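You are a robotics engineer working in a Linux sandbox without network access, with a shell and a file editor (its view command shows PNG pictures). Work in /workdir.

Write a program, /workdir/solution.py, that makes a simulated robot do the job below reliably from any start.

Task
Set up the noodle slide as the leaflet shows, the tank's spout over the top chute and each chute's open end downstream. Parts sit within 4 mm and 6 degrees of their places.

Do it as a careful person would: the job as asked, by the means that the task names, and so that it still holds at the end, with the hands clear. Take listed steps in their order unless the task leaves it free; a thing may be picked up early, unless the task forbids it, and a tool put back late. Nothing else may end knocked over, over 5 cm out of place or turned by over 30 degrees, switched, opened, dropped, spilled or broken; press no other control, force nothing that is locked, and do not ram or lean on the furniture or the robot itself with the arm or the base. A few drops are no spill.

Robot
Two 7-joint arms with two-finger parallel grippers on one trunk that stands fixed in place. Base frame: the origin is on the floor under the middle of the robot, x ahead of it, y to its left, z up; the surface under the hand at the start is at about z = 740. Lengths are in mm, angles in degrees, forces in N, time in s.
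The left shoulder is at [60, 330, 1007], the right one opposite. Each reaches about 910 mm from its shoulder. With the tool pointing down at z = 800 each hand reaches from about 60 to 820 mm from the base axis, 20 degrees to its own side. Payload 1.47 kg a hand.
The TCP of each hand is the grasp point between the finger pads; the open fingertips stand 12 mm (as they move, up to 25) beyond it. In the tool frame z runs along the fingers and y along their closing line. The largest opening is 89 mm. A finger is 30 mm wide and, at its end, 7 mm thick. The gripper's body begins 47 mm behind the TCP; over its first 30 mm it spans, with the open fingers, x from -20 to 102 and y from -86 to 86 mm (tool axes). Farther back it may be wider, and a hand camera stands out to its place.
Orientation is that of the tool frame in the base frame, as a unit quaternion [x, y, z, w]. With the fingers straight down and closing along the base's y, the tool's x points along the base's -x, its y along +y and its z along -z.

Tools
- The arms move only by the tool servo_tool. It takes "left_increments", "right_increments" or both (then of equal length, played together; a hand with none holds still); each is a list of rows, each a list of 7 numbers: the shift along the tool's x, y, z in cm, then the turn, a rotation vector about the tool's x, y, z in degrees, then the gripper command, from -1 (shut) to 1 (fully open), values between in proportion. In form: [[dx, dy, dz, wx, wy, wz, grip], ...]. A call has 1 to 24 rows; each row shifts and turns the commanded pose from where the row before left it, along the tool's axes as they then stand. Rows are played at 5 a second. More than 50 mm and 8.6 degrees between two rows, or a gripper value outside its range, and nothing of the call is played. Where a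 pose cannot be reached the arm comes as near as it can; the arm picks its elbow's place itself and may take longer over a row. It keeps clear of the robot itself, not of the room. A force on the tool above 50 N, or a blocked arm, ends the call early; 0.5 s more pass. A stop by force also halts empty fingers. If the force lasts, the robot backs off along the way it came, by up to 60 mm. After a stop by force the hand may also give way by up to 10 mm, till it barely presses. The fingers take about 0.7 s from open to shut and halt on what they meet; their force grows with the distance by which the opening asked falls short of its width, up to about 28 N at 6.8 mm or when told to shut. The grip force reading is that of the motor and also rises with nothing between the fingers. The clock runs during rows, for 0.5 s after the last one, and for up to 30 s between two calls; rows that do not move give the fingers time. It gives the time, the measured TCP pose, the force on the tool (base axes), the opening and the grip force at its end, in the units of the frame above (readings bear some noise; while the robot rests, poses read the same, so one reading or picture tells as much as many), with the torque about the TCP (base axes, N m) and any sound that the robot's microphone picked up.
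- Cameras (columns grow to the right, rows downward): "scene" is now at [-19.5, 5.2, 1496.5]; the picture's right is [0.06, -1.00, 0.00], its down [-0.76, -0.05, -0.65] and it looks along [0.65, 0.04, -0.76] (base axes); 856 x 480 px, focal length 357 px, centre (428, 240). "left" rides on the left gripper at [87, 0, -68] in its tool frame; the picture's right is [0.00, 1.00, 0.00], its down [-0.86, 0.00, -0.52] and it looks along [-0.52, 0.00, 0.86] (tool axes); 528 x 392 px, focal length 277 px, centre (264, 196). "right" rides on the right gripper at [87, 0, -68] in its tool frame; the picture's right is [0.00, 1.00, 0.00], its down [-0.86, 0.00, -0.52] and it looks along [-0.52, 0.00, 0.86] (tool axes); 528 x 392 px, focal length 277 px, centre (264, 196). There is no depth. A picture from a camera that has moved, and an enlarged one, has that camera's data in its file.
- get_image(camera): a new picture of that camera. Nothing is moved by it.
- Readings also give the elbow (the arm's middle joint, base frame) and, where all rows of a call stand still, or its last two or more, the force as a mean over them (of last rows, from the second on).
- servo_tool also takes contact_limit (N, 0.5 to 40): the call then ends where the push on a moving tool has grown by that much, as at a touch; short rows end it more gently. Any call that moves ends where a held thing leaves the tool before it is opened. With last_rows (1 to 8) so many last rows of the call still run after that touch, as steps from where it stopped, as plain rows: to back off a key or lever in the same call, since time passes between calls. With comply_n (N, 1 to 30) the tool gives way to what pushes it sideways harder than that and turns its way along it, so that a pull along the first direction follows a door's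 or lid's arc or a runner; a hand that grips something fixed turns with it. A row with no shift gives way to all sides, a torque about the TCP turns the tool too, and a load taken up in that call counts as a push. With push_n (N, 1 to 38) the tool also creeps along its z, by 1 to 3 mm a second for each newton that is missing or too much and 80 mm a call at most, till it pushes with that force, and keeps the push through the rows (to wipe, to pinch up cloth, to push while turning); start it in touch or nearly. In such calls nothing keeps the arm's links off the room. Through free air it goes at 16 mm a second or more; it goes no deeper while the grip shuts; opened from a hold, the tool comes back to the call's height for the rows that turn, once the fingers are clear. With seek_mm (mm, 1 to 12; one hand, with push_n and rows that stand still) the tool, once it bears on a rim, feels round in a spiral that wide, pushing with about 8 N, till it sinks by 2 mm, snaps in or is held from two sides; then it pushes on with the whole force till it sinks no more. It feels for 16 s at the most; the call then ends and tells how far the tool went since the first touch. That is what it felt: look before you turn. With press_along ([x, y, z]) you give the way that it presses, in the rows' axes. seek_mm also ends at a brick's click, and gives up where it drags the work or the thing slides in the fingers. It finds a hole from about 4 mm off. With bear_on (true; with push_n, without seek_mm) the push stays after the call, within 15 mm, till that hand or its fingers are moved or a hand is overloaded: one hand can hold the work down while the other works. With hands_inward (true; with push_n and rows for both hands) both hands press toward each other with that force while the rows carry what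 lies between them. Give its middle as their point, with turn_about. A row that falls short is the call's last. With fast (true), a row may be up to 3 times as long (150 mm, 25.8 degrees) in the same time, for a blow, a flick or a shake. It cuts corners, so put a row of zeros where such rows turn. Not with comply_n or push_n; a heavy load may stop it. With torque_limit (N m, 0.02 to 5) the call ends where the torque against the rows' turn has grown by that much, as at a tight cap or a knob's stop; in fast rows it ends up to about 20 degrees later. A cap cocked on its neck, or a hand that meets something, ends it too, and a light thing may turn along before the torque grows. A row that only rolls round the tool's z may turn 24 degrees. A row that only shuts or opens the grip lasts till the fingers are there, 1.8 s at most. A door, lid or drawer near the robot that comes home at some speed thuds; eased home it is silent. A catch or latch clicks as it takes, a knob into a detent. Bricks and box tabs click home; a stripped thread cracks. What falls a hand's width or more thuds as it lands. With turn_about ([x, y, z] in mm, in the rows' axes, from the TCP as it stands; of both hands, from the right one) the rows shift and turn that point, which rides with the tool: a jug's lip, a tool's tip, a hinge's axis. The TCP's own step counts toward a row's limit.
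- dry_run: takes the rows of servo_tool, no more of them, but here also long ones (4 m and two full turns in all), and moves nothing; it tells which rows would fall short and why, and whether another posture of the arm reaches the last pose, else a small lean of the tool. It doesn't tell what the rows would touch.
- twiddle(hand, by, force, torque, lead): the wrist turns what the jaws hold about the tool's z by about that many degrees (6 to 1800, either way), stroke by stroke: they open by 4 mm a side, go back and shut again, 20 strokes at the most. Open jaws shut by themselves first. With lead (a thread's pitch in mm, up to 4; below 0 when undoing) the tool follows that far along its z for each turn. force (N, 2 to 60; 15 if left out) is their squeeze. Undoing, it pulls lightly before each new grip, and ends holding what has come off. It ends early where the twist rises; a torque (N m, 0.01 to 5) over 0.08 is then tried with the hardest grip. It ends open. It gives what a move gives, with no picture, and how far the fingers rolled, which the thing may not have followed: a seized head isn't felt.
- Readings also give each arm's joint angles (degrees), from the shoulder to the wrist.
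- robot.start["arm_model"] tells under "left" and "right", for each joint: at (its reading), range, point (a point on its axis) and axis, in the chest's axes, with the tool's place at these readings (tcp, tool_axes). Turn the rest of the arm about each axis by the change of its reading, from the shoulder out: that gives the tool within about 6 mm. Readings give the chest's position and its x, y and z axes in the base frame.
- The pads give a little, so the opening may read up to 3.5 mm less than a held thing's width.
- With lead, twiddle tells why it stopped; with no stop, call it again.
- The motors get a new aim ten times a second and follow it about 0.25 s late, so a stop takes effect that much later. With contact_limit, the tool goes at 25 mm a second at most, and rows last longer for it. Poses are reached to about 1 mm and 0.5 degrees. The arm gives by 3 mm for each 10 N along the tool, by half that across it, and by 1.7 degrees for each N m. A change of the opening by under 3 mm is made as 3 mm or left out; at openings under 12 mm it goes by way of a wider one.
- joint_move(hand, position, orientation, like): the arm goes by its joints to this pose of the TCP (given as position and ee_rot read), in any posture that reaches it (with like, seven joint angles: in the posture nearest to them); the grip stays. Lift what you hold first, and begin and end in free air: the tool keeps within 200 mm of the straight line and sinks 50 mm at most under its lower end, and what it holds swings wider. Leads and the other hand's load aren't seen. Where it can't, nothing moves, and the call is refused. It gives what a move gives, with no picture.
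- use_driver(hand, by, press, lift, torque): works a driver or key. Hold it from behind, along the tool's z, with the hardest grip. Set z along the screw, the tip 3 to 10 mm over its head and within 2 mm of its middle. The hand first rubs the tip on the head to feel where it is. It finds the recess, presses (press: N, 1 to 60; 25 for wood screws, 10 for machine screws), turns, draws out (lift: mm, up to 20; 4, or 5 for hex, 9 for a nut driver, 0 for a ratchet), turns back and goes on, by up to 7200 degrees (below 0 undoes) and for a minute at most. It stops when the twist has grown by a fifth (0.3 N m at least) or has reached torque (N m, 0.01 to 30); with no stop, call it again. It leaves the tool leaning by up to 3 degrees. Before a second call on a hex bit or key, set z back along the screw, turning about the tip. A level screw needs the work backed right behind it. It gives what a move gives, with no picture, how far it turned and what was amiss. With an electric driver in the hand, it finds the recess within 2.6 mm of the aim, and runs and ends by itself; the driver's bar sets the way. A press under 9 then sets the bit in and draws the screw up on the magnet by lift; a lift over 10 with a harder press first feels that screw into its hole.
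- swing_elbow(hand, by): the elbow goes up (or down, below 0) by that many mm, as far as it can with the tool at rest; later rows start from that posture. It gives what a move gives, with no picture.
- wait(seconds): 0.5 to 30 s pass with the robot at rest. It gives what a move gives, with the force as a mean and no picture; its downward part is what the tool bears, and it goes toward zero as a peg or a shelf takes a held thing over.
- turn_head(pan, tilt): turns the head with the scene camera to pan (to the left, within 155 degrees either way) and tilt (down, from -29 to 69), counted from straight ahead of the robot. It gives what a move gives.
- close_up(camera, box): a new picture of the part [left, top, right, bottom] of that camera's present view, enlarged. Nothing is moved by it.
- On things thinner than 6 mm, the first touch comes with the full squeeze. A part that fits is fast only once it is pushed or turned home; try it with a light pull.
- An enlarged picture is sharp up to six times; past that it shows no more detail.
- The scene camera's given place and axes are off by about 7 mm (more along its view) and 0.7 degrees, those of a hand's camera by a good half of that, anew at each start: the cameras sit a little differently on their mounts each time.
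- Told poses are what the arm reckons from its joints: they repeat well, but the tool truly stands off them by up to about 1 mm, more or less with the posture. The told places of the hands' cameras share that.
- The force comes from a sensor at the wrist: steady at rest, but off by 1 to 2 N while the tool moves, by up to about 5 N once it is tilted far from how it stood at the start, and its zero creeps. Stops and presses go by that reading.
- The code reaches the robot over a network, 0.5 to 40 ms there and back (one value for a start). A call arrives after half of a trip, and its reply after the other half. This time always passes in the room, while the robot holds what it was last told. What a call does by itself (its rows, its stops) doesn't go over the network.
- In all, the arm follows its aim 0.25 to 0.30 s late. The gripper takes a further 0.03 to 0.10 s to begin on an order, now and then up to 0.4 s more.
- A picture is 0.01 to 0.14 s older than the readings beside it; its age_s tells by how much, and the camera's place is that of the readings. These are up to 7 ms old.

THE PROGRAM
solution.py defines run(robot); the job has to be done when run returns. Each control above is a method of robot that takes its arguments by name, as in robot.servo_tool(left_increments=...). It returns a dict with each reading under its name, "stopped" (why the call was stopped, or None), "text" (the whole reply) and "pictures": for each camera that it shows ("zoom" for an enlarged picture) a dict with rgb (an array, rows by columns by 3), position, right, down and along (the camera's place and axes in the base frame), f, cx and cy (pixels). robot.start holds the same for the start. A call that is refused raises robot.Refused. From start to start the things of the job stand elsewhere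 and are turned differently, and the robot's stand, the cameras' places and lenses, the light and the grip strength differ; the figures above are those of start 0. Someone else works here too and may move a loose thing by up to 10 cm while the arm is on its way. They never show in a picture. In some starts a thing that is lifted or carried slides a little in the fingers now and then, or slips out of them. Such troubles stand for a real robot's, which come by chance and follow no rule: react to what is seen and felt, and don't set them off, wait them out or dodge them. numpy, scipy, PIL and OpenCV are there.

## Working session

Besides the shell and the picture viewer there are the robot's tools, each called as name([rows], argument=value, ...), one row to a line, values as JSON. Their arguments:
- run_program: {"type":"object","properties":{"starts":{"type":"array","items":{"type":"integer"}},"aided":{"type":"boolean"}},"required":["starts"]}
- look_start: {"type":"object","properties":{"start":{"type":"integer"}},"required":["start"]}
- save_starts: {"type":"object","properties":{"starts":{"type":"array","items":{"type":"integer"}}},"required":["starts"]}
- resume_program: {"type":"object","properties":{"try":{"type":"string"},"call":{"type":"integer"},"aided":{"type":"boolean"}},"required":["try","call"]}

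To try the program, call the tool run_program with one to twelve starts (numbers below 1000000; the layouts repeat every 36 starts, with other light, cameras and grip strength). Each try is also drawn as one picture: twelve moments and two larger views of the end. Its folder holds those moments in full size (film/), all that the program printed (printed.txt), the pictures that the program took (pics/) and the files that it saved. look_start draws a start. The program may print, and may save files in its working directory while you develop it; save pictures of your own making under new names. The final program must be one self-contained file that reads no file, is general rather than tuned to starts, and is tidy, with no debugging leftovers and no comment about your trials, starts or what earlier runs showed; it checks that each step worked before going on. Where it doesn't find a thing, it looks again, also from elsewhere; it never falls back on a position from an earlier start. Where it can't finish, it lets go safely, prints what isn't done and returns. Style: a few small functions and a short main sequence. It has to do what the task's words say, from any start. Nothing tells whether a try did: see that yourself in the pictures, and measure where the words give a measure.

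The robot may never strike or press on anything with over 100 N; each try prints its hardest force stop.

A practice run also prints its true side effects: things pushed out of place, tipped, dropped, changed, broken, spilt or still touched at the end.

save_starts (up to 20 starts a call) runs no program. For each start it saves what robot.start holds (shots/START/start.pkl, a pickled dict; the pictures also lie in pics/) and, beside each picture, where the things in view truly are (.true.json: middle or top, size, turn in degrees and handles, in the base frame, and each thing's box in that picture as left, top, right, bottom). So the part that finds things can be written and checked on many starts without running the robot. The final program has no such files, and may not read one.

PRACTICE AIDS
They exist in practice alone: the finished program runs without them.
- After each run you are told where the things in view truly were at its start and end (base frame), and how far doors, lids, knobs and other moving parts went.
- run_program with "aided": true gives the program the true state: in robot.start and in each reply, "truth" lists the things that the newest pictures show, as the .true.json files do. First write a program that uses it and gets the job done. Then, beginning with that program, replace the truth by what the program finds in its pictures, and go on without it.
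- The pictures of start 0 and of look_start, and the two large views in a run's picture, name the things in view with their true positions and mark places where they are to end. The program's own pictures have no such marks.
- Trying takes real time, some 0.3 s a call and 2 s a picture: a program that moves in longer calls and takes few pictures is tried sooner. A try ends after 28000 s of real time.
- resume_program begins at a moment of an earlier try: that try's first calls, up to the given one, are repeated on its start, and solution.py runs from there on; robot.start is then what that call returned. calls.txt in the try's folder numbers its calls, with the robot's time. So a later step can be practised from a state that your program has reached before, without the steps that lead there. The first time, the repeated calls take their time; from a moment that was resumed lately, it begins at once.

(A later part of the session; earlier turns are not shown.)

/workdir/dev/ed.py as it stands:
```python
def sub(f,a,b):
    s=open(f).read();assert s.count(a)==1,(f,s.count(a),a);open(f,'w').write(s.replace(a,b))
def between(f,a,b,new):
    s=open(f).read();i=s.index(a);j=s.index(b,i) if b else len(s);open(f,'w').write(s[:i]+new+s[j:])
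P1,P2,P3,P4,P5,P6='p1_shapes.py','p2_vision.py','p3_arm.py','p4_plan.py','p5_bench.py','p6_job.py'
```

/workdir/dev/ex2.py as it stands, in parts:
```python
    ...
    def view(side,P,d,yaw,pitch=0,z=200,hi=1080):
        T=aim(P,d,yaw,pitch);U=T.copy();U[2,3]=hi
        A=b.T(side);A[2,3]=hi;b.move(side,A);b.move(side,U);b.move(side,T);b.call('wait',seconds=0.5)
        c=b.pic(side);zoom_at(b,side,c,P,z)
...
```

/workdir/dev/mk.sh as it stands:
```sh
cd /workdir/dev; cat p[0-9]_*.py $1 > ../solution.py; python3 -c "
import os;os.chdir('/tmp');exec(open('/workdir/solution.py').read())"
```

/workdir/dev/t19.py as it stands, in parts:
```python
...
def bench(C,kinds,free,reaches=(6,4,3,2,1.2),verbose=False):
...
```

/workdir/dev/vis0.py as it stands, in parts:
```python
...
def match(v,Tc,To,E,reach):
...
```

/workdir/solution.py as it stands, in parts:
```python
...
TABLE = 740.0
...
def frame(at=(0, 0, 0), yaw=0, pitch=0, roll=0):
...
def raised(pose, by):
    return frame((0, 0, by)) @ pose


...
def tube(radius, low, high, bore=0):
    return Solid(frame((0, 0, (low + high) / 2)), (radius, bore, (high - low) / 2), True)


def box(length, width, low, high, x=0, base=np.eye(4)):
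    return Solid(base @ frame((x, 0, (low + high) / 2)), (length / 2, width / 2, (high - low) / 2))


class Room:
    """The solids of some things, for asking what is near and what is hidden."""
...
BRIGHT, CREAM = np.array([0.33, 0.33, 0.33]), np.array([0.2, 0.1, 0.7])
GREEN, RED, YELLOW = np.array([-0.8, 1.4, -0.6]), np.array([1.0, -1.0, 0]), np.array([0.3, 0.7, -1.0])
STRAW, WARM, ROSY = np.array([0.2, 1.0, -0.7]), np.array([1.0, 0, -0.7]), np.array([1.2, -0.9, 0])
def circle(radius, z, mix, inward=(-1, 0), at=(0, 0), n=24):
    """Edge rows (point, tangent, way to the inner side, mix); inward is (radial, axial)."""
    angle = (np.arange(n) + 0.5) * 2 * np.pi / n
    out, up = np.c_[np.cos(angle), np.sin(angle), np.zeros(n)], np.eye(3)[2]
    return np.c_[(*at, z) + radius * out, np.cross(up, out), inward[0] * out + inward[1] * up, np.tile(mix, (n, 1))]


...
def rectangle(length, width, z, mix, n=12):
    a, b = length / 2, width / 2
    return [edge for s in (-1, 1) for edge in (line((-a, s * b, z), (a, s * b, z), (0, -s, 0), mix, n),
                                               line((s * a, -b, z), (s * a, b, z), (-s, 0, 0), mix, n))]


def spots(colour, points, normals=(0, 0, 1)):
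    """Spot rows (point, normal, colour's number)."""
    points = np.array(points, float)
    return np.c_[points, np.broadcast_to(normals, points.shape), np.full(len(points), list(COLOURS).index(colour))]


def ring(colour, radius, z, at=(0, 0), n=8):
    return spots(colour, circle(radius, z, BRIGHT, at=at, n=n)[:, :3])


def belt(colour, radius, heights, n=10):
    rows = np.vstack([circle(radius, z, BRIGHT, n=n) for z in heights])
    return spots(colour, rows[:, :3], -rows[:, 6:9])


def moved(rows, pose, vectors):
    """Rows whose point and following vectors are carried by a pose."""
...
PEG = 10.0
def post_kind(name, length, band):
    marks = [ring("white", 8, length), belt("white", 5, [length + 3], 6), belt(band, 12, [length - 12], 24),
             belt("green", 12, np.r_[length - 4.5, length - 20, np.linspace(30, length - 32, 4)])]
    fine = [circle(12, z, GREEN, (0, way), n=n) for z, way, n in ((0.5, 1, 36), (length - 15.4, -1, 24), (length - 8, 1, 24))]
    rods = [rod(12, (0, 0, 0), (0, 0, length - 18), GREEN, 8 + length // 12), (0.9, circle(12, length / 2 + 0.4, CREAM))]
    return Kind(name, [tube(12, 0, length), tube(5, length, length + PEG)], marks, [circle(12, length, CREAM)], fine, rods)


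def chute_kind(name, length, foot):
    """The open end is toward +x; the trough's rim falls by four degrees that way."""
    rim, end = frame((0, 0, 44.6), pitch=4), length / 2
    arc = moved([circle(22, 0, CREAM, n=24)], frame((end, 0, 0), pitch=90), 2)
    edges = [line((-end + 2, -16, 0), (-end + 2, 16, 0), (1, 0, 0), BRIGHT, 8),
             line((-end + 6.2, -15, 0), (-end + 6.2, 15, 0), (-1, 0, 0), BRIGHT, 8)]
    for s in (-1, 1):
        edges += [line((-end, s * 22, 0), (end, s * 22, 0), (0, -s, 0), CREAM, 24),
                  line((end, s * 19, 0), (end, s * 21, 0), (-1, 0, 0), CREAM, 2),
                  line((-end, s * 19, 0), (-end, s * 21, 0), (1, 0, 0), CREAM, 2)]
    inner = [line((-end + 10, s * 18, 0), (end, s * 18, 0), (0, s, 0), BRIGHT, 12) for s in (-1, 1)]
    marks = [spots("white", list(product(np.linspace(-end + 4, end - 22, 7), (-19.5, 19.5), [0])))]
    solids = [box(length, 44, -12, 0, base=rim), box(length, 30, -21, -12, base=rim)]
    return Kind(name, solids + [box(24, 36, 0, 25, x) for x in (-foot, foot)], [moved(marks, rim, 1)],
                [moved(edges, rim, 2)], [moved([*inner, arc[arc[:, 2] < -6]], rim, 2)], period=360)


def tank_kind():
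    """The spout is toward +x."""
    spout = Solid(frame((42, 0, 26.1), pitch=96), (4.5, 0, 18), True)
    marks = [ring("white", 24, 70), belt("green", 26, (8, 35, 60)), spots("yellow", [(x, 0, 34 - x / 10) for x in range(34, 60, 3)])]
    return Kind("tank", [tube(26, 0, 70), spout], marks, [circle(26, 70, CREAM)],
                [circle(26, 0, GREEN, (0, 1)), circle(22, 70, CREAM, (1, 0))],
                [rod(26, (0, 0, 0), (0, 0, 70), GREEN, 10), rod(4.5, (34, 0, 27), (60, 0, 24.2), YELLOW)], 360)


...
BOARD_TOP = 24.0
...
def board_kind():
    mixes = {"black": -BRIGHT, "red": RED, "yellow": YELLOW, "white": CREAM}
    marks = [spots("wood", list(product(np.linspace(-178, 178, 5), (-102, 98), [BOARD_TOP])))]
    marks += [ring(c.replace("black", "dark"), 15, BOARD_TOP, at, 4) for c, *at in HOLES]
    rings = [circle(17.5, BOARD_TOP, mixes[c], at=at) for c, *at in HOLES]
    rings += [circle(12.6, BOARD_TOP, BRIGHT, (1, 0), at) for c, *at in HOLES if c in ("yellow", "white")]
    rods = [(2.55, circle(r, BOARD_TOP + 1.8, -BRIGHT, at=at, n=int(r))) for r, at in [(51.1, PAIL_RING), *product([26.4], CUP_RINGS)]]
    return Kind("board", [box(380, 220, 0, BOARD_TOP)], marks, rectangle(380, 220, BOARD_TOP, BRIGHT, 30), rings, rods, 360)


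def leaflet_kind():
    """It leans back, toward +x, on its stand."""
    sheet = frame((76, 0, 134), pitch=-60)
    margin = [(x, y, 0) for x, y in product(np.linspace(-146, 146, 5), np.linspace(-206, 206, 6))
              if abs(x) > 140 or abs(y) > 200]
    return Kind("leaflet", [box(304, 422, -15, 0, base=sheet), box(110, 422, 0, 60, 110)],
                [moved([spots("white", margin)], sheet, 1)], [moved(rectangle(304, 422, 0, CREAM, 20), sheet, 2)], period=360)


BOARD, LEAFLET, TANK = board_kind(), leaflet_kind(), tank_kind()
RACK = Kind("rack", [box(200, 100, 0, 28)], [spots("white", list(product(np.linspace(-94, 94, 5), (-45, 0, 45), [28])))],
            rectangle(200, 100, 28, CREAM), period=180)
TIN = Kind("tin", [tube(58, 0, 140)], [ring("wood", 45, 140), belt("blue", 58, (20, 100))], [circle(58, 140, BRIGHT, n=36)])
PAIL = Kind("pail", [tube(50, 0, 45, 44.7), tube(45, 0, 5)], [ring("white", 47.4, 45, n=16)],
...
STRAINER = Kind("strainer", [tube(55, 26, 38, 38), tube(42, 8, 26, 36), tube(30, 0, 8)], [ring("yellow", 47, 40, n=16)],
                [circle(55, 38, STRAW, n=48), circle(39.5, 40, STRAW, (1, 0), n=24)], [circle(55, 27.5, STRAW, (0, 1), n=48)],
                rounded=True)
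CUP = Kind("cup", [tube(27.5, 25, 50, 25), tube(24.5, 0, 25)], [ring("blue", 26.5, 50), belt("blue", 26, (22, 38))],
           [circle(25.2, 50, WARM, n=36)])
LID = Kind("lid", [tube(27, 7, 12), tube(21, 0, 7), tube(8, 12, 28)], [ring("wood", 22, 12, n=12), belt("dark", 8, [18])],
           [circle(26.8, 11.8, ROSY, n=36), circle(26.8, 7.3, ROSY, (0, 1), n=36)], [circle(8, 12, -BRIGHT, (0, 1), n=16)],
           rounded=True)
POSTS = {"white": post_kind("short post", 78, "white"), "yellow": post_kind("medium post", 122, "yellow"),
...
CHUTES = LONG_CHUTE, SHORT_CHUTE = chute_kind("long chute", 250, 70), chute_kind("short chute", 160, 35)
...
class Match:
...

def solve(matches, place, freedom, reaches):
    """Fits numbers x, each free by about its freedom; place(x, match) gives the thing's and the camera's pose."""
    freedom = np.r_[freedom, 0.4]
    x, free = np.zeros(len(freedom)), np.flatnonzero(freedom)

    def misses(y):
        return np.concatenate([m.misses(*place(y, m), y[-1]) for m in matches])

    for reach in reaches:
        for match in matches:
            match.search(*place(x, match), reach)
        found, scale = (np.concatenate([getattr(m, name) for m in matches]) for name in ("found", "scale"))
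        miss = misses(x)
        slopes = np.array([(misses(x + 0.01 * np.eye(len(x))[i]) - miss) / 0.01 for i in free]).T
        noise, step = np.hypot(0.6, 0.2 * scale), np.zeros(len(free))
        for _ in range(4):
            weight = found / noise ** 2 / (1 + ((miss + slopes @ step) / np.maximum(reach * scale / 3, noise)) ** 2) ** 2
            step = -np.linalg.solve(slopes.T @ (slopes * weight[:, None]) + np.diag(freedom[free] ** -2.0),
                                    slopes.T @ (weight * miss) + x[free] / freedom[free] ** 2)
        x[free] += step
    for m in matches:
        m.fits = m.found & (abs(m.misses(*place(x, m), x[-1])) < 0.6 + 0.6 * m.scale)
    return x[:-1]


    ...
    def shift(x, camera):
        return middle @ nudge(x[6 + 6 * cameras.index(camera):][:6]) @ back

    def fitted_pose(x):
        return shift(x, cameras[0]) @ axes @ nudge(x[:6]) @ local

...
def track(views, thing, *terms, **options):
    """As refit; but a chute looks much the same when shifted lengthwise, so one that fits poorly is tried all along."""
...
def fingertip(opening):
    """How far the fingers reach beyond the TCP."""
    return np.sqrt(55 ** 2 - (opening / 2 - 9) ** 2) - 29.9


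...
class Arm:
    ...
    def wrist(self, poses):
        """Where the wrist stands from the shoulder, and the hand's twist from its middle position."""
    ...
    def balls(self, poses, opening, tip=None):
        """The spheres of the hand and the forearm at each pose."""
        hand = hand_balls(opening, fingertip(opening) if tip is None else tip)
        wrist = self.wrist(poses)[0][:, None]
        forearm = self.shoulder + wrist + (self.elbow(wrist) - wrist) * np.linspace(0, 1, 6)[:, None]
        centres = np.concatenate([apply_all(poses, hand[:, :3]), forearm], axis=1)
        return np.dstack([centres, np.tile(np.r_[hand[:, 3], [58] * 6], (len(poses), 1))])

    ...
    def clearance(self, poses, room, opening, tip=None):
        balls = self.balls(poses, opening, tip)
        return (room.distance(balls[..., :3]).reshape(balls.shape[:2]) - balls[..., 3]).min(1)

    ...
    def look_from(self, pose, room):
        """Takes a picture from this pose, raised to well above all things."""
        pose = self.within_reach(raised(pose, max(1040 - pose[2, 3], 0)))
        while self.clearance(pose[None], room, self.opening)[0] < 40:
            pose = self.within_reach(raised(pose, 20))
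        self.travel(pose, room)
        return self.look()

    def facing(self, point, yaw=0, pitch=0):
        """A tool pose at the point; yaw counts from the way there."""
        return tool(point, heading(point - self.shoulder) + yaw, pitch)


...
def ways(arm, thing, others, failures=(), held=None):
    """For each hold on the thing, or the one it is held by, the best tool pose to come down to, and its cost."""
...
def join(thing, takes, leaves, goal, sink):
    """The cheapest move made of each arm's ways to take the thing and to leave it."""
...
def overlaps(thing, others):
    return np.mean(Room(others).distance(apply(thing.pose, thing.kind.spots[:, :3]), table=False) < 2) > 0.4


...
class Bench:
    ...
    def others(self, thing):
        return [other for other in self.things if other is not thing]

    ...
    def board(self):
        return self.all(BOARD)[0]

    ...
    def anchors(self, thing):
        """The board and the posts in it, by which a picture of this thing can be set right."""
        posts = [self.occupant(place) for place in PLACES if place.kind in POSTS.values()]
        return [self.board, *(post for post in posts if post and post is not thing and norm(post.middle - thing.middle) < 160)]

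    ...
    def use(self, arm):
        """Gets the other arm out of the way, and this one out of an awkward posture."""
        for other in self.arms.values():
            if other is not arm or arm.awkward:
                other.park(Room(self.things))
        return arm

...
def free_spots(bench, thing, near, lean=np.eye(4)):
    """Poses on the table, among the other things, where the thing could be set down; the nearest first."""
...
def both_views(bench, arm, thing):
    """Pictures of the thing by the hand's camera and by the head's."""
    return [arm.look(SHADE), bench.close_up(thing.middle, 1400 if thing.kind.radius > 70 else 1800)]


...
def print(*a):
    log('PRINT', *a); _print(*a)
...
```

```bash
cd /workdir/dev; cat p5_bench.py
```

```text
# ---------------------------------------------------------------- knowing the table

FIXTURES = [BOARD, LEAFLET, RACK, TIN]
SEARCH_ORDER = [*FIXTURES, *CHUTES, PAIL, STRAINER, CUP, *list(POSTS.values())[::-1], TANK, LID]
LOOKOUTS = [("right", 750, -280), ("left", 720, 480), ("right", 470, -380), ("left", 450, 520), ("left", 750, 100),
            ("right", 400, 0)]


def overlaps(thing, others):
    return np.mean(Room(others).distance(apply(thing.pose, thing.kind.spots[:, :3]), table=False) < 2) > 0.4


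def resting(thing, shift):
    """The freedom of a thing that rests and may be off sideways by about that much."""
    if tilt(thing.pose) > 4:
        return shift, shift, 2, 2, 2, shift / 2
    return shift, shift, 0.5, 0, 0, shift / 2 * bool(thing.kind.period)


def tumbles(kind):
    """The ways in which a dropped part may stand, lean or lie on a level; each with all its turns about the upright."""
    if kind in CHUTES:
        leans, step = product((0, -10, 10), (0, -20, 20), [0]), 5
    elif kind in POSTS.values():
        leans, step = product((0, 15, 40, 60, 72, 82, 90, 98, 108, 120), [0], [0]), 6
    else:
        leans, step = product((0, 10, 24, 88), [0], range(0, kind.period or 1, 45)), 15
    for pitch, roll, spin in leans:
        lean = frame(pitch=pitch, roll=roll) @ frame((0, 0, -kind.height / 2), spin)
        lean = raised(lean, -apply(lean, kind.skin)[:, 2].min())
        yield [frame(yaw=yaw) @ lean for yaw in range(0, 360 if pitch or kind.period else 1, step)]


def misplacement(thing, pose):
    """How far, in mm and in degrees, the thing is from that pose."""
    axes = (2, 0) if thing.kind.period else (2,)
    return (norm(thing.middle - Thing(thing.kind, pose).middle),
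            max(angle_between(thing.pose[:3, axis], pose[:3, axis]) for axis in axes))


class Bench:
    """The robot, and what it knows of the things on the table."""

    def __init__(self, robot):
        self.robot, self.things, self.failures = robot, [], []
        self.arms = {side: Arm(robot, side) for side in ("left", "right")}
        self.camera = Camera("scene", (0.7, 0.7, 0.5, 0, 0, 0.1))
        self.camera.balance(robot.start["pictures"]["scene"])
        self.overview = None
        self.ground = []  # points where things have stood, so there is table between them

    def all(self, kind):
        return [thing for thing in self.things if thing.kind is kind]

    def others(self, thing):
        return [other for other in self.things if other is not thing]

    @property
    def board(self):
        return self.all(BOARD)[0]

    def missing(self, kind):
        return max(sum(place.kind is kind for place in PLACES), 1) - len(self.all(kind))

    def occupant(self, place):
        """The part that sits in this place, if any."""
        for thing, board in product(self.all(place.kind), self.all(BOARD)):
            shift, turn = misplacement(thing, board.pose @ place.pose)
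            if shift < 3.3 and turn < 4:
                return thing
        return None

    def seat(self, place):
        """The place's pose, following the parts that it rests on."""
        pose = self.board.pose @ place.pose
        for support in filter(self.occupant, place.on):
            top = (0, 0, support.kind.height)
            off = apply(self.occupant(support).pose, top) - apply(self.board.pose @ support.pose, top)
            pose = frame(off * (1, 1, 0) / len(place.on)) @ pose
        return pose

    def anchors(self, thing):
        """The board and the posts in it, by which a picture of this thing can be set right."""
        posts = [self.occupant(place) for place in PLACES if place.kind in POSTS.values()]
        return [self.board, *(post for post in posts if post and post is not thing and norm(post.middle - thing.middle) < 160)]

    def close_up(self, point, zoom=1000):
        """A part of the scene camera's view, with zoom as its focal length."""
        half = self.overview.size / 2 * self.overview.focal / zoom
        centre = np.clip(self.overview.project(np.array(point, float)), half, self.overview.size - half)
        reply = self.robot.close_up(camera="scene", box=np.r_[centre - half, centre + half].astype(int).tolist())
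        return View(reply["pictures"]["zoom"], self.camera, np.vstack([arm.shadow() for arm in self.arms.values()]))

    def tiles(self):
        return [self.close_up((x, y, z)) for (x, z), y in product(((430, TABLE), (780, 840)), (-390, 60, 510))]

    def park(self):
        for arm in self.arms.values():
            arm.park(Room(self.things))

    def lookouts(self):
        """Pictures by the hands' cameras, one place after another."""
        for side, x, y in LOOKOUTS:
            arm = self.use(self.arms[side])
            with suppress(Trouble):
                yield arm.look_from(arm.facing(np.array((x, y, TABLE)), pitch=25) @ frame((130, 0, -290)), Room(self.things))

    def use(self, arm):
        """Gets the other arm out of the way, and this one out of an awkward posture."""
        for other in self.arms.values():
            if other is not arm or arm.awkward:
                other.park(Room(self.things))
        return arm

    def find_board(self):
        """The board as the head's camera shows it."""
        loose, turns = (20, 20, 10, 1, 1, 5), [frame(yaw=yaw) for yaw in range(0, 360, 4)]
        for view in chain([self.overview], self.lookouts()):
            for pose in guesses(view, BOARD, turns, grid(300, 500, 8, (600, 60, TABLE)), 4):
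                seen = refit([view], Thing(BOARD, pose), [], loose)
                seen = refit([self.close_up(seen.middle, 1300)], seen, [], loose)
                if seen.support > 0.65:
                    return seen
        raise Trouble("the board is not to be found")

    def calibrate_hands(self):
        """Learns how the hands' cameras sit on their mounts by turning each over the board."""
        board = self.board
        views = [self.use(arm).look_from(arm.facing(board.middle + (-20, 30 * arm.sign, 0), yaw * arm.sign), Room(self.things))
                 for arm in self.arms.values() for yaw in (110, 0, -110)]

        def place(x, match):
            own = x[6:15] if match.view.camera.name == "left" else x[15:24]
            return board.pose @ nudge(x[:6]), frame(own[6:]) @ match.view.told @ nudge(own[:6])

        freedom = (15, 15, 0, 0, 0, 2, *(4, 4, 4, 0.4, 0.4, 0.4, 0.7, 0.7, 0.7) * 2)
        x = solve(matches_for(views, board, []), place, freedom, (25, 16, 10, 6, 3, 2, 1.2))
        board.pose = board.pose @ nudge(x[:6])
        self.arms["left"].camera.error, self.arms["right"].camera.error = nudge(x[6:12]), nudge(x[15:21])

    def get_ready(self):
        """Clears the view, finds the board and sets the three cameras right by it."""
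        for arm in self.arms.values():
            arm.unfold()
        self.robot.turn_head(pan=0, tilt=50)
        self.overview = View(self.robot.get_image(camera="scene")["pictures"]["scene"], self.camera)
        seen = self.find_board()
        self.things = [Thing(BOARD, frame((*seen.pose[:2, 3], TABLE), heading(seen.pose[:3, 0])))]
        self.search(LEAFLET, [self.overview], [self.overview])
        self.calibrate_hands()
        self.camera.error = inv(self.overview.told) @ self.board.pose @ inv(seen.pose) @ self.overview.told
        self.things = [self.board]

    def footholds(self, step):
        """Free points all over the table; on the board and in the rack where they lie over those."""
        points = grid(420, 760, step, (650, 60, TABLE))
        for thing in self.things:
            near = np.flatnonzero(abs(points[:, :2] - thing.pose[:2, 3]).max(1) < thing.kind.radius)
            inside = near[Room([thing]).distance(points[near] * (1, 1, 0) + (0, 0, TABLE + 22), table=False) < 4]
            if thing.kind in (BOARD, RACK):
                points[inside, 2] += BOARD_TOP if thing.kind is BOARD else 6
            else:
                points = np.delete(points, inside, axis=0)
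        return points

    def standing(self, kind, views):
        """Guesses for a thing that stands upright."""
        turns = [frame(yaw=yaw) for yaw in range(0, kind.period or 1, 6)]
        step, gap = (4, 3) if kind.radius < 50 else (6, 5)
        footholds, count = self.footholds(step), 8 if kind.period else 5
        for view in views:
            for pose in guesses(view, kind, turns, footholds, count, self.things, gap):
                if kind in CHUTES:
                    fine = [frame(yaw=heading(pose[:3, 0]) + yaw + flip) for yaw in range(-6, 7, 2) for flip in (0, 180)]
                    yield from guesses(view, kind, fine, np.float32(apply(pose, grid(45, 7.5, 2.5))), 2, gap=2.5)
                else:
                    yield pose

    def fallen(self, kind, views):
        """Guesses for a part that has come down on the table, the board or the rack."""
        tops = [apply(thing.pose, grid(*thing.kind.solids[0].half[:2], 5, (0, 0, thing.kind.height)))
                for thing in self.all(BOARD) + self.all(RACK)]
        levels = np.float32(np.vstack([grid(330, 720, 5, (560, 60, TABLE)), *tops]))
        poses = [pose for view, turns in product(views, tumbles(kind))
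                 for pose in guesses(view, kind, turns, levels, 3, self.things, 3)]

        def agreement(pose):
            return sum(rough_scores(view, kind, frame(-pose[:3, 3]) @ pose, pose[None, :3, 3], 3)[0] for view in views)

        poses = {pose.round(1).tobytes(): pose for pose in poses if not overlaps(Thing(kind, pose), self.things)}
        return sorted(poses.values(), key=agreement)[-20:]

    def search(self, kind, views, fresh, fallen=False):
        """Looks for missing things of this kind in the fresh pictures, and judges them by all."""
        freedom = (8, 8, 6, 6, 6, 6) if fallen else (8, 8, 0.3, 0, 0, 5 * bool(kind.period))
        while self.missing(kind):
            dimmed = {view: view.without(self.all(kind)) if self.all(kind) else view for view in views}
            poses = list((self.fallen if fallen else self.standing)(kind, [dimmed[view] for view in fresh]))
            poses += [board.pose @ place.pose for board in self.all(BOARD) for place in PLACES if place.kind is kind]
            found = [refit(list(dimmed.values()), Thing(kind, pose), self.things, freedom, (12, 8, 4, 2, 1.2)[not fallen:])
                     for pose in poses if not overlaps(Thing(kind, pose), self.things)]
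            best = max((thing for thing in found if not overlaps(thing, self.things)), key=lambda t: t.certainty, default=None)
            if best is None or best.certainty < (0.33 if fallen or kind in FIXTURES else 0.45):
                return
            self.things.append(best)

    def check(self, views):
        """Forgets the things that are no longer where they were; one that bears another is judged by that."""
        places = {self.occupant(place): place for place in PLACES}
        for thing in sorted(self.things, key=lambda thing: -thing.pose[2, 3]):
            if any(places.get(thing) in place.on for part, place in places.items() if part in self.things):
                continue
            seen = track(views, thing, self.others(thing), resting(thing, 4), (5, 3, 2, 1.2))
            if seen.in_sight >= 40 and seen.likeness < 0.25:
                self.things.remove(thing)
            elif seen.certainty > 0.5 and norm(seen.middle - thing.middle) > 3.5:
                thing.pose = seen.pose

    def survey(self, views=()):
        """Brings the knowledge of the table up to date, looking from further places while a part is missing."""
        self.park()
        tiles = self.tiles()
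        views = [*tiles, *views]
        self.check(tiles)
        for fresh in chain([views[:]], ([view] for view in self.lookouts())):
            views += [view for view in fresh if view not in views]
            for kind in filter(self.missing, SEARCH_ORDER):
                self.search(kind, views, fresh)
            if not any(self.missing(kind) for kind in SEARCH_ORDER if kind is not TIN):
                break
        for kind in GRIPS:
            self.search(kind, views, views, fallen=True)
        if not self.all(BOARD):
            raise Trouble("the board is not to be found")
        self.ground += [thing.pose[:2, 3] for thing in self.things]
```

```bash
cd /workdir/dev; cat p6_job.py
```

```text
# ---------------------------------------------------------------- choosing the next move

def options(bench, thing, instead_of):
    return {arm: ways(arm, thing, bench.others(instead_of), bench.failures) for arm in bench.arms.values()}


def free_spots(bench, thing, near, lean=np.eye(4)):
    """Poses on the table, among the other things, where the thing could be set down; the nearest first."""
    hull, room = cv2.convexHull(np.float32(bench.ground)), Room(bench.others(thing))
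    points = [p for p in grid(300, 600, 40, (550, 0, TABLE)) if cv2.pointPolygonTest(hull, p[:2].tolist(), True) > 0]
    poses = (frame(p, yaw) @ lean for p in sorted(points, key=lambda p: norm(p[:2] - near[:2]))
             for yaw in range(0, thing.kind.period or 1, 90))
    for pose in poses:
        plan = apply(pose, thinned(thing.kind.skin, 150)) * (1, 1, 0)
        if min(room.distance(plan + (0, 0, TABLE + z), table=False).min() for z in (10, 60)) > 30:
            yield pose


def detours(bench, thing, takes, leaves):
    """Moves to spots on the table from where the thing can go on; a fallen post may first be laid down handily."""
    for pose in islice(free_spots(bench, thing, (400, 0)), 0, 48, 3):
        between = options(bench, Thing(thing.kind, pose), thing)
        move = join(thing, takes, between, pose, 0)
        move.cost += join(thing, between, leaves, pose, 0).cost + 30
        yield move
    if thing.kind in POSTS.values() and tilt(thing.pose) > 30:
        for pose in islice(free_spots(bench, thing, (400, 0), frame((-thing.kind.height / 2, 0, 12), pitch=90)), 0, 24, 3):
            move = join(thing, takes, options(bench, Thing(thing.kind, pose), thing), pose, 0)
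            move.cost += 300
            yield move


def astray(thing):
    return tilt(thing.pose) > 10 or thing.pose[2, 3] > TABLE + 15


def choose(bench, step):
    """The best move for a step: straight to a place or, if no arm can do that well, to a spot on the way."""
    placed = [bench.occupant(place) for place in PLACES]
    open_places = [place for place in step if not bench.occupant(place)]
    takes = {thing: options(bench, thing, thing) for kind in {place.kind for place in open_places}
             for thing in bench.all(kind) if thing not in placed}
    plans = []
    for (number, place), thing in product(enumerate(open_places), takes):
        if thing.kind is place.kind:
            leaves = options(bench, Thing(place.kind, bench.seat(place)), thing)
            leaves = {arm: (poses, costs + 100 * blind(place.kind)) for arm, (poses, costs) in leaves.items()}
            move = join(thing, takes[thing], leaves, bench.seat(place), place.sink)
            move.cost += 6 * number
            plans.append((move, leaves))
    if not plans:
        raise Trouble(f"no {open_places[0].kind.name} is to be found")
    plans.sort(key=lambda plan: plan[0].cost - 100 * astray(plan[0].thing))
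    best = plans[0][0]
    for thing, leaves in [(move.thing, leaves) for move, leaves in plans if min(move.cost, best.cost) > 65][:2]:
        best = min([best, *detours(bench, thing, takes[thing], leaves)], key=lambda move: move.cost)
    if not np.isfinite(best.cost):
        raise Trouble(f"no hand can bring the {best.thing.kind.name} to its place")
    return best


# ---------------------------------------------------------------- moving a part

SHADE = 0.35  # how much light may be left under the hand


def follow_thing(bench, arm, thing, freedom, least):
    """Fits a resting thing anew in the hand's picture, where it must show with the least likeness."""
    seen = track([arm.look(SHADE)], thing, bench.others(thing), resting(thing, freedom))
    doubts = sum(norm(thing.middle - failed[:3, 3]) < 130 for failed in bench.failures)
    if seen.in_sight >= 12 and seen.likeness < least / (1 + doubts):
        bench.things.remove(thing)
        raise Trouble(f"the {thing.kind.name} is not where it was")
    if norm(seen.middle - thing.middle) > 3 * freedom:
        bench.things.remove(thing)
        raise Trouble(f"the {thing.kind.name} has moved")
    if seen.likeness > 0.3:
        thing.pose = seen.pose


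def take(bench, move):
    """Takes the thing and lifts it clear."""
    arm, thing, grip = bench.use(move.arm), move.thing, GRIPS[move.thing.kind]
    hold, opening = inv(thing.pose) @ move.take, opening_at(arm, move.take, thing, bench.others(thing))
    arm.open_to(opening)
    arm.travel(raised(move.take, HOVER), Room(bench.things))
    follow_thing(bench, arm, thing, 6, 0.33)
    arm.move([raised(thing.pose @ hold, 48), thing.pose @ hold], step=10, contact_limit=6)
    follow_thing(bench, arm, thing, 2, 0.15)
    if abs((inv(arm.pose) @ thing.pose @ hold)[1, 3]) > 1:
        arm.move([thing.pose @ hold] * 2, step=5)
    arm.open_to(0)
    if abs(arm.opening - grip.width) > 4.5:
        arm.open_to(opening)
        raise Trouble(f"the fingers did not close on the {thing.kind.name}")
    arm.load, arm.held = thing, inv(arm.pose) @ thing.pose
    arm.move([raised(arm.pose, 32)], step=10)


def both_views(bench, arm, thing):
    """Pictures of the thing by the hand's camera and by the head's."""
    return [arm.look(SHADE), bench.close_up(thing.middle, 1400 if thing.kind.radius > 70 else 1800)]


def fit_load(views, thing, hand, others, anchors):
    """The held thing fitted to the pictures; it may have slid down, or swung between the pads."""
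    by_rim = thing.kind in (PAIL, STRAINER)

    def fit(slide, swing, freedom):
        start = Thing(thing.kind, raised(hand, -slide) @ frame(pitch=swing) @ inv(hand) @ thing.pose)
        return (refit if slide else track)(views, start, others, freedom, (6, 4, 3, 2, 1.2), hand, anchors)

    roll = 4 if by_rim else 2.5 if thing.kind in CHUTES else 0.4
    tight = (1.5, 1.5, 2, roll, 2, 1.5) if by_rim else (2, 0.7, 2, roll, 1.5, 0.6)
    seen, slid = fit(0, 0, tight), fit(6, 0, tight)
    seen = slid if slid.beats(seen, 0.04) else seen
    for slide, swing in product((3, 13, 24), (0, 7, -7, 15, -15, 25, -25, 38, -38)):
        if seen.likeness > 0.5:
            break
        other = fit(slide, swing, (3, 2, 3, roll, 4, 2) if by_rim else (3, 0.8, 3, roll, 4, 1))
        seen = other if other.likeness > 0.4 and other.beats(seen, 0.1) else seen
    return seen


def measure_load(bench, arm):
    """Finds how the thing now sits in the fingers, and where the hand is over the board."""
    thing, arm.error = arm.load, np.eye(4)
    thing.pose = arm.pose @ arm.held
    views = both_views(bench, arm, thing)
    if not arm.holding:
        raise Trouble(f"the {thing.kind.name} slipped out")
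    seen = fit_load(views, thing, arm.pose, bench.others(thing), bench.anchors(thing))
    if seen.likeness < 0.12:
        raise Trouble(f"the {thing.kind.name} is not seen in the hand")
    arm.error = seen.shift
    thing.pose, arm.held = seen.pose, inv(arm.pose) @ seen.pose


def carry(bench, arm, goal, height):
    """Brings the load to that height over its goal; returns the goal, turned as suits the hand if it is round."""
    thing, others = arm.load, bench.others(arm.load)
    (pose,), (cost,) = ways(arm, Thing(thing.kind, goal), others, held=arm.held)
    if not np.isfinite(cost):
        raise Trouble(f"the {thing.kind.name} cannot be set down as it is held")
    arm.travel(raised(pose, height), Room(others), apply(arm.held, thing.kind.skin), 20)
    return pose @ arm.held


def line_up(bench, arm, goal, height):
    """Holds the load straight over its goal, as the pictures show it."""
    for _ in range(5):
        measure_load(bench, arm)
        shift, turn = misplacement(arm.load, raised(goal, height))
        if shift > 15 or turn > 10:
            goal = carry(bench, arm, goal, height)
            continue
        arm.settle(raised(goal, height))
        if shift < 2 and turn < 1.5:
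            break
    return goal


def seat(bench, arm, goal, sink):
    """Lowers the load till it rests at its goal; where it catches on a rim, lifts it and aims a little aside."""
    thing, goal = arm.load, carry(bench, arm, goal, sink + 12)
    for attempt in range(8):
        goal = line_up(bench, arm, goal, sink + 6)
        aim = frame(apply(frame(yaw=137 * attempt), (0.45 * max(attempt - 1, 0), 0, 0))) @ goal @ inv(arm.held)
        arm.follow([raised(aim, sink + 4), raised(aim, -4)], step=2.2, contact_limit=5)
        if not arm.holding:
            raise Trouble(f"the {thing.kind.name} slipped out")
        thing.pose = arm.pose @ arm.held
        if thing.pose[2, 3] - goal[2, 3] < (sink / 2 or 12):
            return
        arm.move([raised(arm.pose, goal[2, 3] + sink + 6 - thing.pose[2, 3])], step=10)
    raise Trouble(f"the {thing.kind.name} does not go into its seat")


def let_go(bench, arm):
    arm.open_to(opening_at(arm, arm.pose, arm.load, bench.others(arm.load)))
    arm.load, arm.error = None, np.eye(4)
    arm.rise()


def transfer(bench, move):
    arm, thing = move.arm, move.thing
    take(bench, move)
    measure_load(bench, arm)
    seat(bench, arm, move.goal, move.sink)
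    let_go(bench, arm)
    freedom = (2, 2, 2, 2, 2, 2 * bool(thing.kind.period))
    seen = track(both_views(bench, arm, thing), thing, bench.others(thing), freedom, (5, 3, 2, 1.2), anchors=bench.anchors(thing))
    if seen.likeness < 0.3:
        bench.things.remove(thing)
        raise Trouble(f"the {thing.kind.name} did not stay")
    thing.pose = seen.pose


def free_hand(bench, arm):
    """Sets down on the table whatever the hand still holds, and draws the hand up."""
    thing = arm.load
    if thing and arm.holding:
        spots = islice(free_spots(bench, thing, arm.pose[:3, 3]), 60)
        spots = (pose for pose in spots if ways(arm, Thing(thing.kind, pose), bench.others(thing), held=arm.held)[1][0] < 60)
        with suppress(Trouble, StopIteration):
            seat(bench, arm, next(spots), 0)
            return let_go(bench, arm)
    if thing and arm.holding:
        arm.follow([raised(arm.pose, TABLE - arm.pose[2, 3])], step=5, contact_limit=4)
    if thing:
        bench.things.remove(thing)
        return let_go(bench, arm)
    return arm.rise()


# ---------------------------------------------------------------- the job

def next_step(bench):
    return next((step for step in STEPS if not all(map(bench.occupant, step))), None)


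def build(bench):
    """Makes move after move in the leaflet's order, looking the table over after a mishap and at the end."""
    bench.survey()
    fruitless, most = 0, 0
    while next_step(bench) and fruitless < 8:
        move = None
        try:
            move = choose(bench, next_step(bench))
            transfer(bench, move)
            if not next_step(bench):
                bench.survey()
        except (Trouble, bench.robot.Refused) as trouble:
            print(trouble)
            if move:
                bench.failures.append(move.take)
                free_hand(bench, move.arm)
            else:
                fruitless += 3
            bench.survey([move.arm.look()] if move else [])
        placed = len(list(filter(bench.occupant, PLACES)))
        fruitless, most = 0 if placed > most else fruitless + 1, max(most, placed)


def run(robot):
    bench = Bench(robot)
    try:
        bench.get_ready()
        build(bench)
    except (Trouble, robot.Refused) as trouble:
        print(trouble)
    bench.park()
    undone = [place.kind.name for place in PLACES if not bench.occupant(place)]
    print("Not in place: " + ", ".join(undone) if undone else "The noodle slide is set up.")
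```

```bash
cd /workdir/dev; sh mk.sh; cd ..; wc -l solution.py; awk 'length>120{print FILENAME": "FNR": "length}' dev/p[0-9]_*.py; python3 - <<'E'
import ast,re,collections
src=open('/workdir/solution.py').read()
t=ast.parse(src)
words=collections.Counter(re.findall(r'[A-Za-z_]\w*',src))
defs=set()
for n in ast.walk(t):
    if isinstance(n,(ast.FunctionDef,ast.ClassDef)): defs.add(n.name)
    if isinstance(n,ast.Name) and isinstance(n.ctx,ast.Store): defs.add(n.id)
    if isinstance(n,ast.Attribute) and isinstance(n.ctx,ast.Store): defs.add(n.attr)
    if isinstance(n,ast.alias): defs.add(n.asname or n.name)
print([d for d in defs if words[d]<2])
# unused args / locals
for f in ast.walk(t):
    if isinstance(f,ast.FunctionDef):
        loads={n.id for n in ast.walk(f) if isinstance(n,ast.Name) and isinstance(n.ctx,ast.Load)}
        stores={n.id for n in ast.walk(f) if isinstance(n,ast.Name) and isinstance(n.ctx,ast.Store)}|{a.arg for a in f.args.args}
        u=stores-loads-{'_','self'}
        if u: print(f.name,u)
E
grep -n "open(\|truth\|pickle\|print(" solution.py
```

```text
1469 solution.py
dev/p1_shapes.py: 258: 126
dev/p1_shapes.py: 259: 121
dev/p1_shapes.py: 260: 123
dev/p1_shapes.py: 283: 133
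dev/p1_shapes.py: 301: 135
dev/p1_shapes.py: 302: 124
dev/p1_shapes.py: 311: 126
dev/p1_shapes.py: 315: 121
dev/p1_shapes.py: 317: 124
dev/p1_shapes.py: 321: 126
dev/p1_shapes.py: 325: 122
dev/p1_shapes.py: 326: 123
dev/p2_vision.py: 112: 123
dev/p2_vision.py: 114: 122
dev/p2_vision.py: 163: 122
dev/p2_vision.py: 169: 131
dev/p2_vision.py: 170: 140
dev/p2_vision.py: 212: 121
dev/p2_vision.py: 231: 122
dev/p2_vision.py: 241: 122
dev/p3_arm.py: 92: 124
dev/p3_arm.py: 94: 125
dev/p3_arm.py: 107: 126
dev/p3_arm.py: 131: 127
dev/p4_plan.py: 54: 129
dev/p4_plan.py: 61: 130
dev/p4_plan.py: 75: 124
dev/p5_bench.py: 87: 127
dev/p5_bench.py: 108: 125
dev/p5_bench.py: 131: 127
dev/p5_bench.py: 176: 121
dev/p5_bench.py: 202: 123
dev/p5_bench.py: 204: 127
dev/p6_job.py: 29: 123
dev/p6_job.py: 194: 130
dev/p6_job.py: 206: 125
['run', '__post_init__']
1449:            print(trouble)
1466:        print(trouble)
1469:    print("Not in place: " + ", ".join(undone) if undone else "The noodle slide is set up.")
```

```bash
cd /workdir/dev; mkdir -p bak_final; cp p[0-9]_*.py bak_final/; cp ../solution.py /tmp/before.py; python3 - <<'E'
from ed import *
def br(P,a,b,ind):
    sub(P,a+" "+b,a+"\n"+" "*ind+b)
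sub(P1,'''fine = [circle(12, z, GREEN, (0, way), n=n) for z, way, n in ((0.5''','''fine = [circle(12, z, GREEN, (0, way), n=n)
            for z, way, n in ((0.5''')
br(P1,"GREEN, 8 + length // 12),","(0.9, circle(12",12)
br(P1,"tube(5, length, length + PEG)], marks,","[circle(12, length, CREAM)]",16)
br(P1,'belt("green", 26, (8, 35, 60)),','spots("yellow"',13)
br(P1,"at=at, n=int(r)))","for r, at in [(51.1",12)
br(P1,'[box(380, 220, 0, BOARD_TOP)], marks,','rectangle(380',16)
sub(P1,'''[moved([spots("white", margin)], sheet, 1)], [moved(rectangle(304, 422, 0, CREAM, 20), sheet, 2)], period=360)''','''[moved([spots("white", margin)], sheet, 1)],
                [moved(rectangle(304, 422, 0, CREAM, 20), sheet, 2)], period=360)''')
br(P1,'[box(200, 100, 0, 28)],','[spots("white"',12)
br(P1,'belt("blue", 58, (20, 100))],','[circle(58',11)
br(P1,'circle(39.5, 40, STRAW, (1, 0), n=24)],','[circle(55, 27.5',16)
sub(P1,'''(0, 1), n=48)],
                rounded=True)''','''(0, 1), n=48)], rounded=True)''')
br(P1,'tube(8, 12, 28)],','[ring("wood", 22',11)
br(P1,'(0, 1), n=36)],','[circle(8, 12, -BRIGHT',11)
sub(P1,'''(0, 1), n=16)],
           rounded=True)''','''(0, 1), n=16)], rounded=True)''')
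E
awk 'length>120{print FILENAME": "FNR": "$0}' p[0-9]_*.py
```

```text
p2_vision.py: 112:     (r0, c0, seen), (r1, c1, also) = (view.pixels(edges[:, :3] + s * edges[:, 6:9] + shifts[:, None]) for s in (gap, -gap))
p2_vision.py: 114:     return (np.clip(step / 30, -0.5, 1) * (seen & also)).sum(1) / np.maximum((seen & also).sum(1), len(edges) * 0.6 + 0.1)
p2_vision.py: 163:         along, inward = (view.project(points + self.edges[:, i:i + 3] @ pose[:3, :3].T, camera_pose) - uv for i in (3, 6))
p2_vision.py: 169:         tracks = [np.float32((uv + aside * along)[:, None] + offsets[:, None] * self.normals[:, None]) for aside in (-1.2, 0, 1.2)]
p2_vision.py: 170:         colours = np.mean([cv2.remap(view.rgb, track, None, cv2.INTER_LINEAR, borderMode=cv2.BORDER_REPLICATE) for track in tracks], axis=0)
p2_vision.py: 212:             weight = found / noise ** 2 / (1 + ((miss + slopes @ step) / np.maximum(reach * scale / 3, noise)) ** 2) ** 2
p2_vision.py: 231:     firm = [m for anchor in anchors for m in matches_for(views, anchor, [t for t in (thing, *others) if t is not anchor])]
p2_vision.py: 241:         return fitted_pose(x) if match.thing is thing else match.thing.pose, shift(x, match.view.camera) @ match.view.pose
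p3_arm.py: 92:         cost = (0.05 * abs(twist) + 0.4 * np.maximum(abs(twist) - 100, 0) + 15 * sideways + 0.5 * np.maximum(across - 40, 0)
p3_arm.py: 94:         return np.where((span < 642) & (span > 140) & (wrist[..., 0] > 0) & (abs(twist) < 140) & (across < 65), cost, np.inf)
p3_arm.py: 107:         return np.vstack([self.balls(self.pose[None], self.opening)[0], *(np.linspace(a, b, 7) for a, b in pairwise(joints))])
p3_arm.py: 131:         steps = max(norm(change[:3] * (max(a[1], b[1]) / 57, 1, 1)) / 40, norm([b[0] + b[3] - a[0] - a[3], *change[4:]]) / 7.5)
p4_plan.py: 54:         costs.append(0.3 * abs(pitch) + 1.5 * max(abs(pitch) - 30, 0) + 3 * abs(roll) + 40 * shallow + 25 * (point != points[0]))
p4_plan.py: 61:          **{kind: grip_at([(0, 0, 42), (-40, 0, 45), (40, 0, 39)], 44, 64, 19, (0, 180), (0, -8, 8, -16, 16)) for kind in CHUTES},
p4_plan.py: 75:         gap[clear] = np.minimum(gap[clear], arm.clearance(raised(poses[clear], lift), room, opening, fingertip(grip.width)))
p5_bench.py: 87:         return [self.board, *(post for post in posts if post and post is not thing and norm(post.middle - thing.middle) < 160)]
p5_bench.py: 108:                 yield arm.look_from(arm.facing(np.array((x, y, TABLE)), pitch=25) @ frame((130, 0, -290)), Room(self.things))
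p5_bench.py: 131:         views = [self.use(arm).look_from(arm.facing(board.middle + (-20, 30 * arm.sign, 0), yaw * arm.sign), Room(self.things))
p5_bench.py: 176:                     fine = [frame(yaw=heading(pose[:3, 0]) + yaw + flip) for yaw in range(-6, 7, 2) for flip in (0, 180)]
p5_bench.py: 202:             found = [refit(list(dimmed.values()), Thing(kind, pose), self.things, freedom, (12, 8, 4, 2, 1.2)[not fallen:])
p5_bench.py: 204:             best = max((thing for thing in found if not overlaps(thing, self.things)), key=lambda t: t.certainty, default=None)
p6_job.py: 29:         for pose in islice(free_spots(bench, thing, (400, 0), frame((-thing.kind.height / 2, 0, 12), pitch=90)), 0, 24, 3):
p6_job.py: 194:     seen = track(both_views(bench, arm, thing), thing, bench.others(thing), freedom, (5, 3, 2, 1.2), anchors=bench.anchors(thing))
p6_job.py: 206:         spots = (pose for pose in spots if ways(arm, Thing(thing.kind, pose), bench.others(thing), held=arm.held)[1][0] < 60)
```

```bash
cd /workdir/dev; python3 - <<'E'
from ed import *
def br(P,a,b,ind):
    sub(P,a+" "+b,a+"\n"+" "*ind+b)
br(P2,"+ shifts[:, None])","for s in (gap, -gap))",38)
sub(P2,'''    return (np.clip(step / 30, -0.5, 1) * (seen & also)).sum(1) / np.maximum((seen & also).sum(1), len(edges) * 0.6 + 0.1)''',
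'''    seen &= also
    return (np.clip(step / 30, -0.5, 1) * seen).sum(1) / np.maximum(seen.sum(1), len(edges) * 0.6 + 0.1)''')
br(P2,"camera_pose) - uv","for i in (3, 6))",25)
br(P2,"* self.normals[:, None])","for aside in",18)
br(P2,"borderMode=cv2.BORDER_REPLICATE)","for track in tracks]",27)
sub(P2,'''            weight = found / noise ** 2 / (1 + ((miss + slopes @ step) / np.maximum(reach * scale / 3, noise)) ** 2) ** 2''',
'''            outlier = (miss + slopes @ step) / np.maximum(reach * scale / 3, noise)
            weight = found / noise ** 2 / (1 + outlier ** 2) ** 2''')
br(P2,"firm = [m for anchor in anchors","for m in matches_for",12)
sub(P2,'''        return fitted_pose(x) if match.thing is thing else match.thing.pose, shift(x, match.view.camera) @ match.view.pose''',
'''        pose = fitted_pose(x) if match.thing is thing else match.thing.pose
        return pose, shift(x, match.view.camera) @ match.view.pose''')
sub(P3,''' + 15 * sideways + 0.5 * np.maximum(across - 40, 0)
                + 0.3 * np.maximum(span - 600, 0) + 6 * np.maximum(span - 634, 0) + 0.3 * np.maximum(200 - span, 0))
        return np.where((span < 642) & (span > 140) & (wrist[..., 0] > 0) & (abs(twist) < 140) & (across < 65), cost, np.inf)''',
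'''
                + 15 * sideways + 0.5 * np.maximum(across - 40, 0)
                + 0.3 * np.maximum(span - 600, 0) + 6 * np.maximum(span - 634, 0) + 0.3 * np.maximum(200 - span, 0))
        reached = (span < 642) & (span > 140) & (wrist[..., 0] > 0) & (abs(twist) < 140) & (across < 65)
        return np.where(reached, cost, np.inf)''')
br(P3,"self.balls(self.pose[None], self.opening)[0],","*(np.linspace(a, b, 7)",26)
br(P3,"57, 1, 1)) / 40,","norm([b[0]",20)
br(P4,"+ 3 * abs(roll)","+ 40 * shallow",21)
br(P4,"(0, -8, 8, -16, 16))","for kind in CHUTES}",12)
sub(P4,'''        gap[clear] = np.minimum(gap[clear], arm.clearance(raised(poses[clear], lift), room, opening, fingertip(grip.width)))''',
'''        here = arm.clearance(raised(poses[clear], lift), room, opening, fingertip(grip.width))
        gap[clear] = np.minimum(gap[clear], here)''')
sub(P5,'''        return [self.board, *(post for post in posts if post and post is not thing and norm(post.middle - thing.middle) < 160)]''',
'''        near = [post for post in posts if post and post is not thing and norm(post.middle - thing.middle) < 160]
        return [self.board, *near]''')
sub(P5,'''            with suppress(Trouble):
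                yield arm.look_from(arm.facing(np.array((x, y, TABLE)), pitch=25) @ frame((130, 0, -290)), Room(self.things))''',
'''            pose = arm.facing(np.array((x, y, TABLE)), pitch=25) @ frame((130, 0, -290))
            with suppress(Trouble):
                yield arm.look_from(pose, Room(self.things))''')
sub(P5,'''        board = self.board
        views = [self.use(arm).look_from(arm.facing(board.middle + (-20, 30 * arm.sign, 0), yaw * arm.sign), Room(self.things))''',
'''        board, room = self.board, Room(self.things)
        views = [self.use(arm).look_from(arm.facing(board.middle + (-20, 30 * arm.sign, 0), yaw * arm.sign), room)''')
br(P5,"+ yaw + flip)","for yaw in range(-6, 7, 2)",28)
sub(P5,'''        freedom = (8, 8, 6, 6, 6, 6) if fallen else (8, 8, 0.3, 0, 0, 5 * bool(kind.period))
''','''        freedom = (8, 8, 6, 6, 6, 6) if fallen else (8, 8, 0.3, 0, 0, 5 * bool(kind.period))
        reaches = (12, 8, 4, 2, 1.2) if fallen else (8, 4, 2, 1.2)
''')
sub(P5,"freedom, (12, 8, 4, 2, 1.2)[not fallen:])","freedom, reaches)")
br(P5,"if not overlaps(thing, self.things)),","key=lambda t: t.certainty",23)
sub(P6,'''        for pose in islice(free_spots(bench, thing, (400, 0), frame((-thing.kind.height / 2, 0, 12), pitch=90)), 0, 24, 3):''',
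'''        lying = frame((-thing.kind.height / 2, 0, 12), pitch=90)
        for pose in islice(free_spots(bench, thing, (400, 0), lying), 0, 24, 3):''')
sub(P6,'''    seen = track(both_views(bench, arm, thing), thing, bench.others(thing), freedom, (5, 3, 2, 1.2), anchors=bench.anchors(thing))''',
'''    views = both_views(bench, arm, thing)
    seen = track(views, thing, bench.others(thing), freedom, (5, 3, 2, 1.2), anchors=bench.anchors(thing))''')
sub(P6,'''        spots = (pose for pose in spots if ways(''','''        spots = (pose for pose in spots
                 if ways(''')
E
awk 'length>120{print FILENAME": "FNR": "$0}' p[0-9]_*.py; sh mk.sh; python3 - <<'E'
import ast,difflib
a=ast.unparse(ast.parse(open('/tmp/before.py').read())).splitlines()
b=ast.unparse(ast.parse(open('/workdir/solution.py').read())).splitlines()
print("\n".join(l[:200] for l in difflib.unified_diff(a,b,lineterm='',n=0) if not l.startswith('@@')))
E
wc -l ../solution.py
```

```text
--- 
+++ 
-    return (np.clip(step / 30, -0.5, 1) * (seen & also)).sum(1) / np.maximum((seen & also).sum(1), len(edges) * 0.6 + 0.1)
+    seen &= also
+    return (np.clip(step / 30, -0.5, 1) * seen).sum(1) / np.maximum(seen.sum(1), len(edges) * 0.6 + 0.1)
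-            weight = found / noise ** 2 / (1 + ((miss + slopes @ step) / np.maximum(reach * scale / 3, noise)) ** 2) ** 2
+            outlier = (miss + slopes @ step) / np.maximum(reach * scale / 3, noise)
+            weight = found / noise ** 2 / (1 + outlier ** 2) ** 2
-        return (fitted_pose(x) if match.thing is thing else match.thing.pose, shift(x, match.view.camera) @ match.view.pose)
+        pose = fitted_pose(x) if match.thing is thing else match.thing.pose
+        return (pose, shift(x, match.view.camera) @ match.view.pose)
-        return np.where((span < 642) & (span > 140) & (wrist[..., 0] > 0) & (abs(twist) < 140) & (across < 65), cost, np.inf)
+        reached = (span < 642) & (span > 140) & (wrist[..., 0] > 0) & (abs(twist) < 140) & (across < 65)
+        return np.where(reached, cost, np.inf)
-        gap[clear] = np.minimum(gap[clear], arm.clearance(raised(poses[clear], lift), room, opening, fingertip(grip.width)))
+        here = arm.clearance(raised(poses[clear], lift), room, opening, fingertip(grip.width))
+        gap[clear] = np.minimum(gap[clear], here)
-        return [self.board, *(post for post in posts if post and post is not thing and (norm(post.middle - thing.middle) < 160))]
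+        near = [post for post in posts if post and post is not thing and (norm(post.middle - thing.middle) < 160)]
+        return [self.board, *near]
+            pose = arm.facing(np.array((x, y, TABLE)), pitch=25) @ frame((130, 0, -290))
-                yield arm.look_from(arm.facing(np.array((x, y, TABLE)), pitch=25) @ frame((130, 0, -290)), Room(self.things))
+                yield arm.look_from(pose, Room(self.things))
-        board = self.board
-        views = [self.use(arm).look_from(arm.facing(board.middle + (-20, 30 * arm.sign, 0), yaw * arm.sign), Room(self.things)) for arm in self.arms.values() for yaw in (110, 0, -110)]
+        board, room = (self.board, Room(self.things))
+        views = [self.use(arm).look_from(arm.facing(board.middle + (-20, 30 * arm.sign, 0), yaw * arm.sign), room) for arm in self.arms.values() for yaw in (110, 0, -110)]
+        reaches = (12, 8, 4, 2, 1.2) if fallen else (8, 4, 2, 1.2)
-            found = [refit(list(dimmed.values()), Thing(kind, pose), self.things, freedom, (12, 8, 4, 2, 1.2)[not fallen:]) for pose in poses if not overlaps(Thing(kind, pose), self.things)]
+            found = [refit(list(dimmed.values()), Thing(kind, pose), self.things, freedom, reaches) for pose in poses if not overlaps(Thing(kind, pose), self.things)]
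-        for pose in islice(free_spots(bench, thing, (400, 0), frame((-thing.kind.height / 2, 0, 12), pitch=90)), 0, 24, 3):
+        lying = frame((-thing.kind.height / 2, 0, 12), pitch=90)
+        for pose in islice(free_spots(bench, thing, (400, 0), lying), 0, 24, 3):
-    seen = track(both_views(bench, arm, thing), thing, bench.others(thing), freedom, (5, 3, 2, 1.2), anchors=bench.anchors(thing))
+    views = both_views(bench, arm, thing)
+    seen = track(views, thing, bench.others(thing), freedom, (5, 3, 2, 1.2), anchors=bench.anchors(thing))
1502 ../solution.py
```

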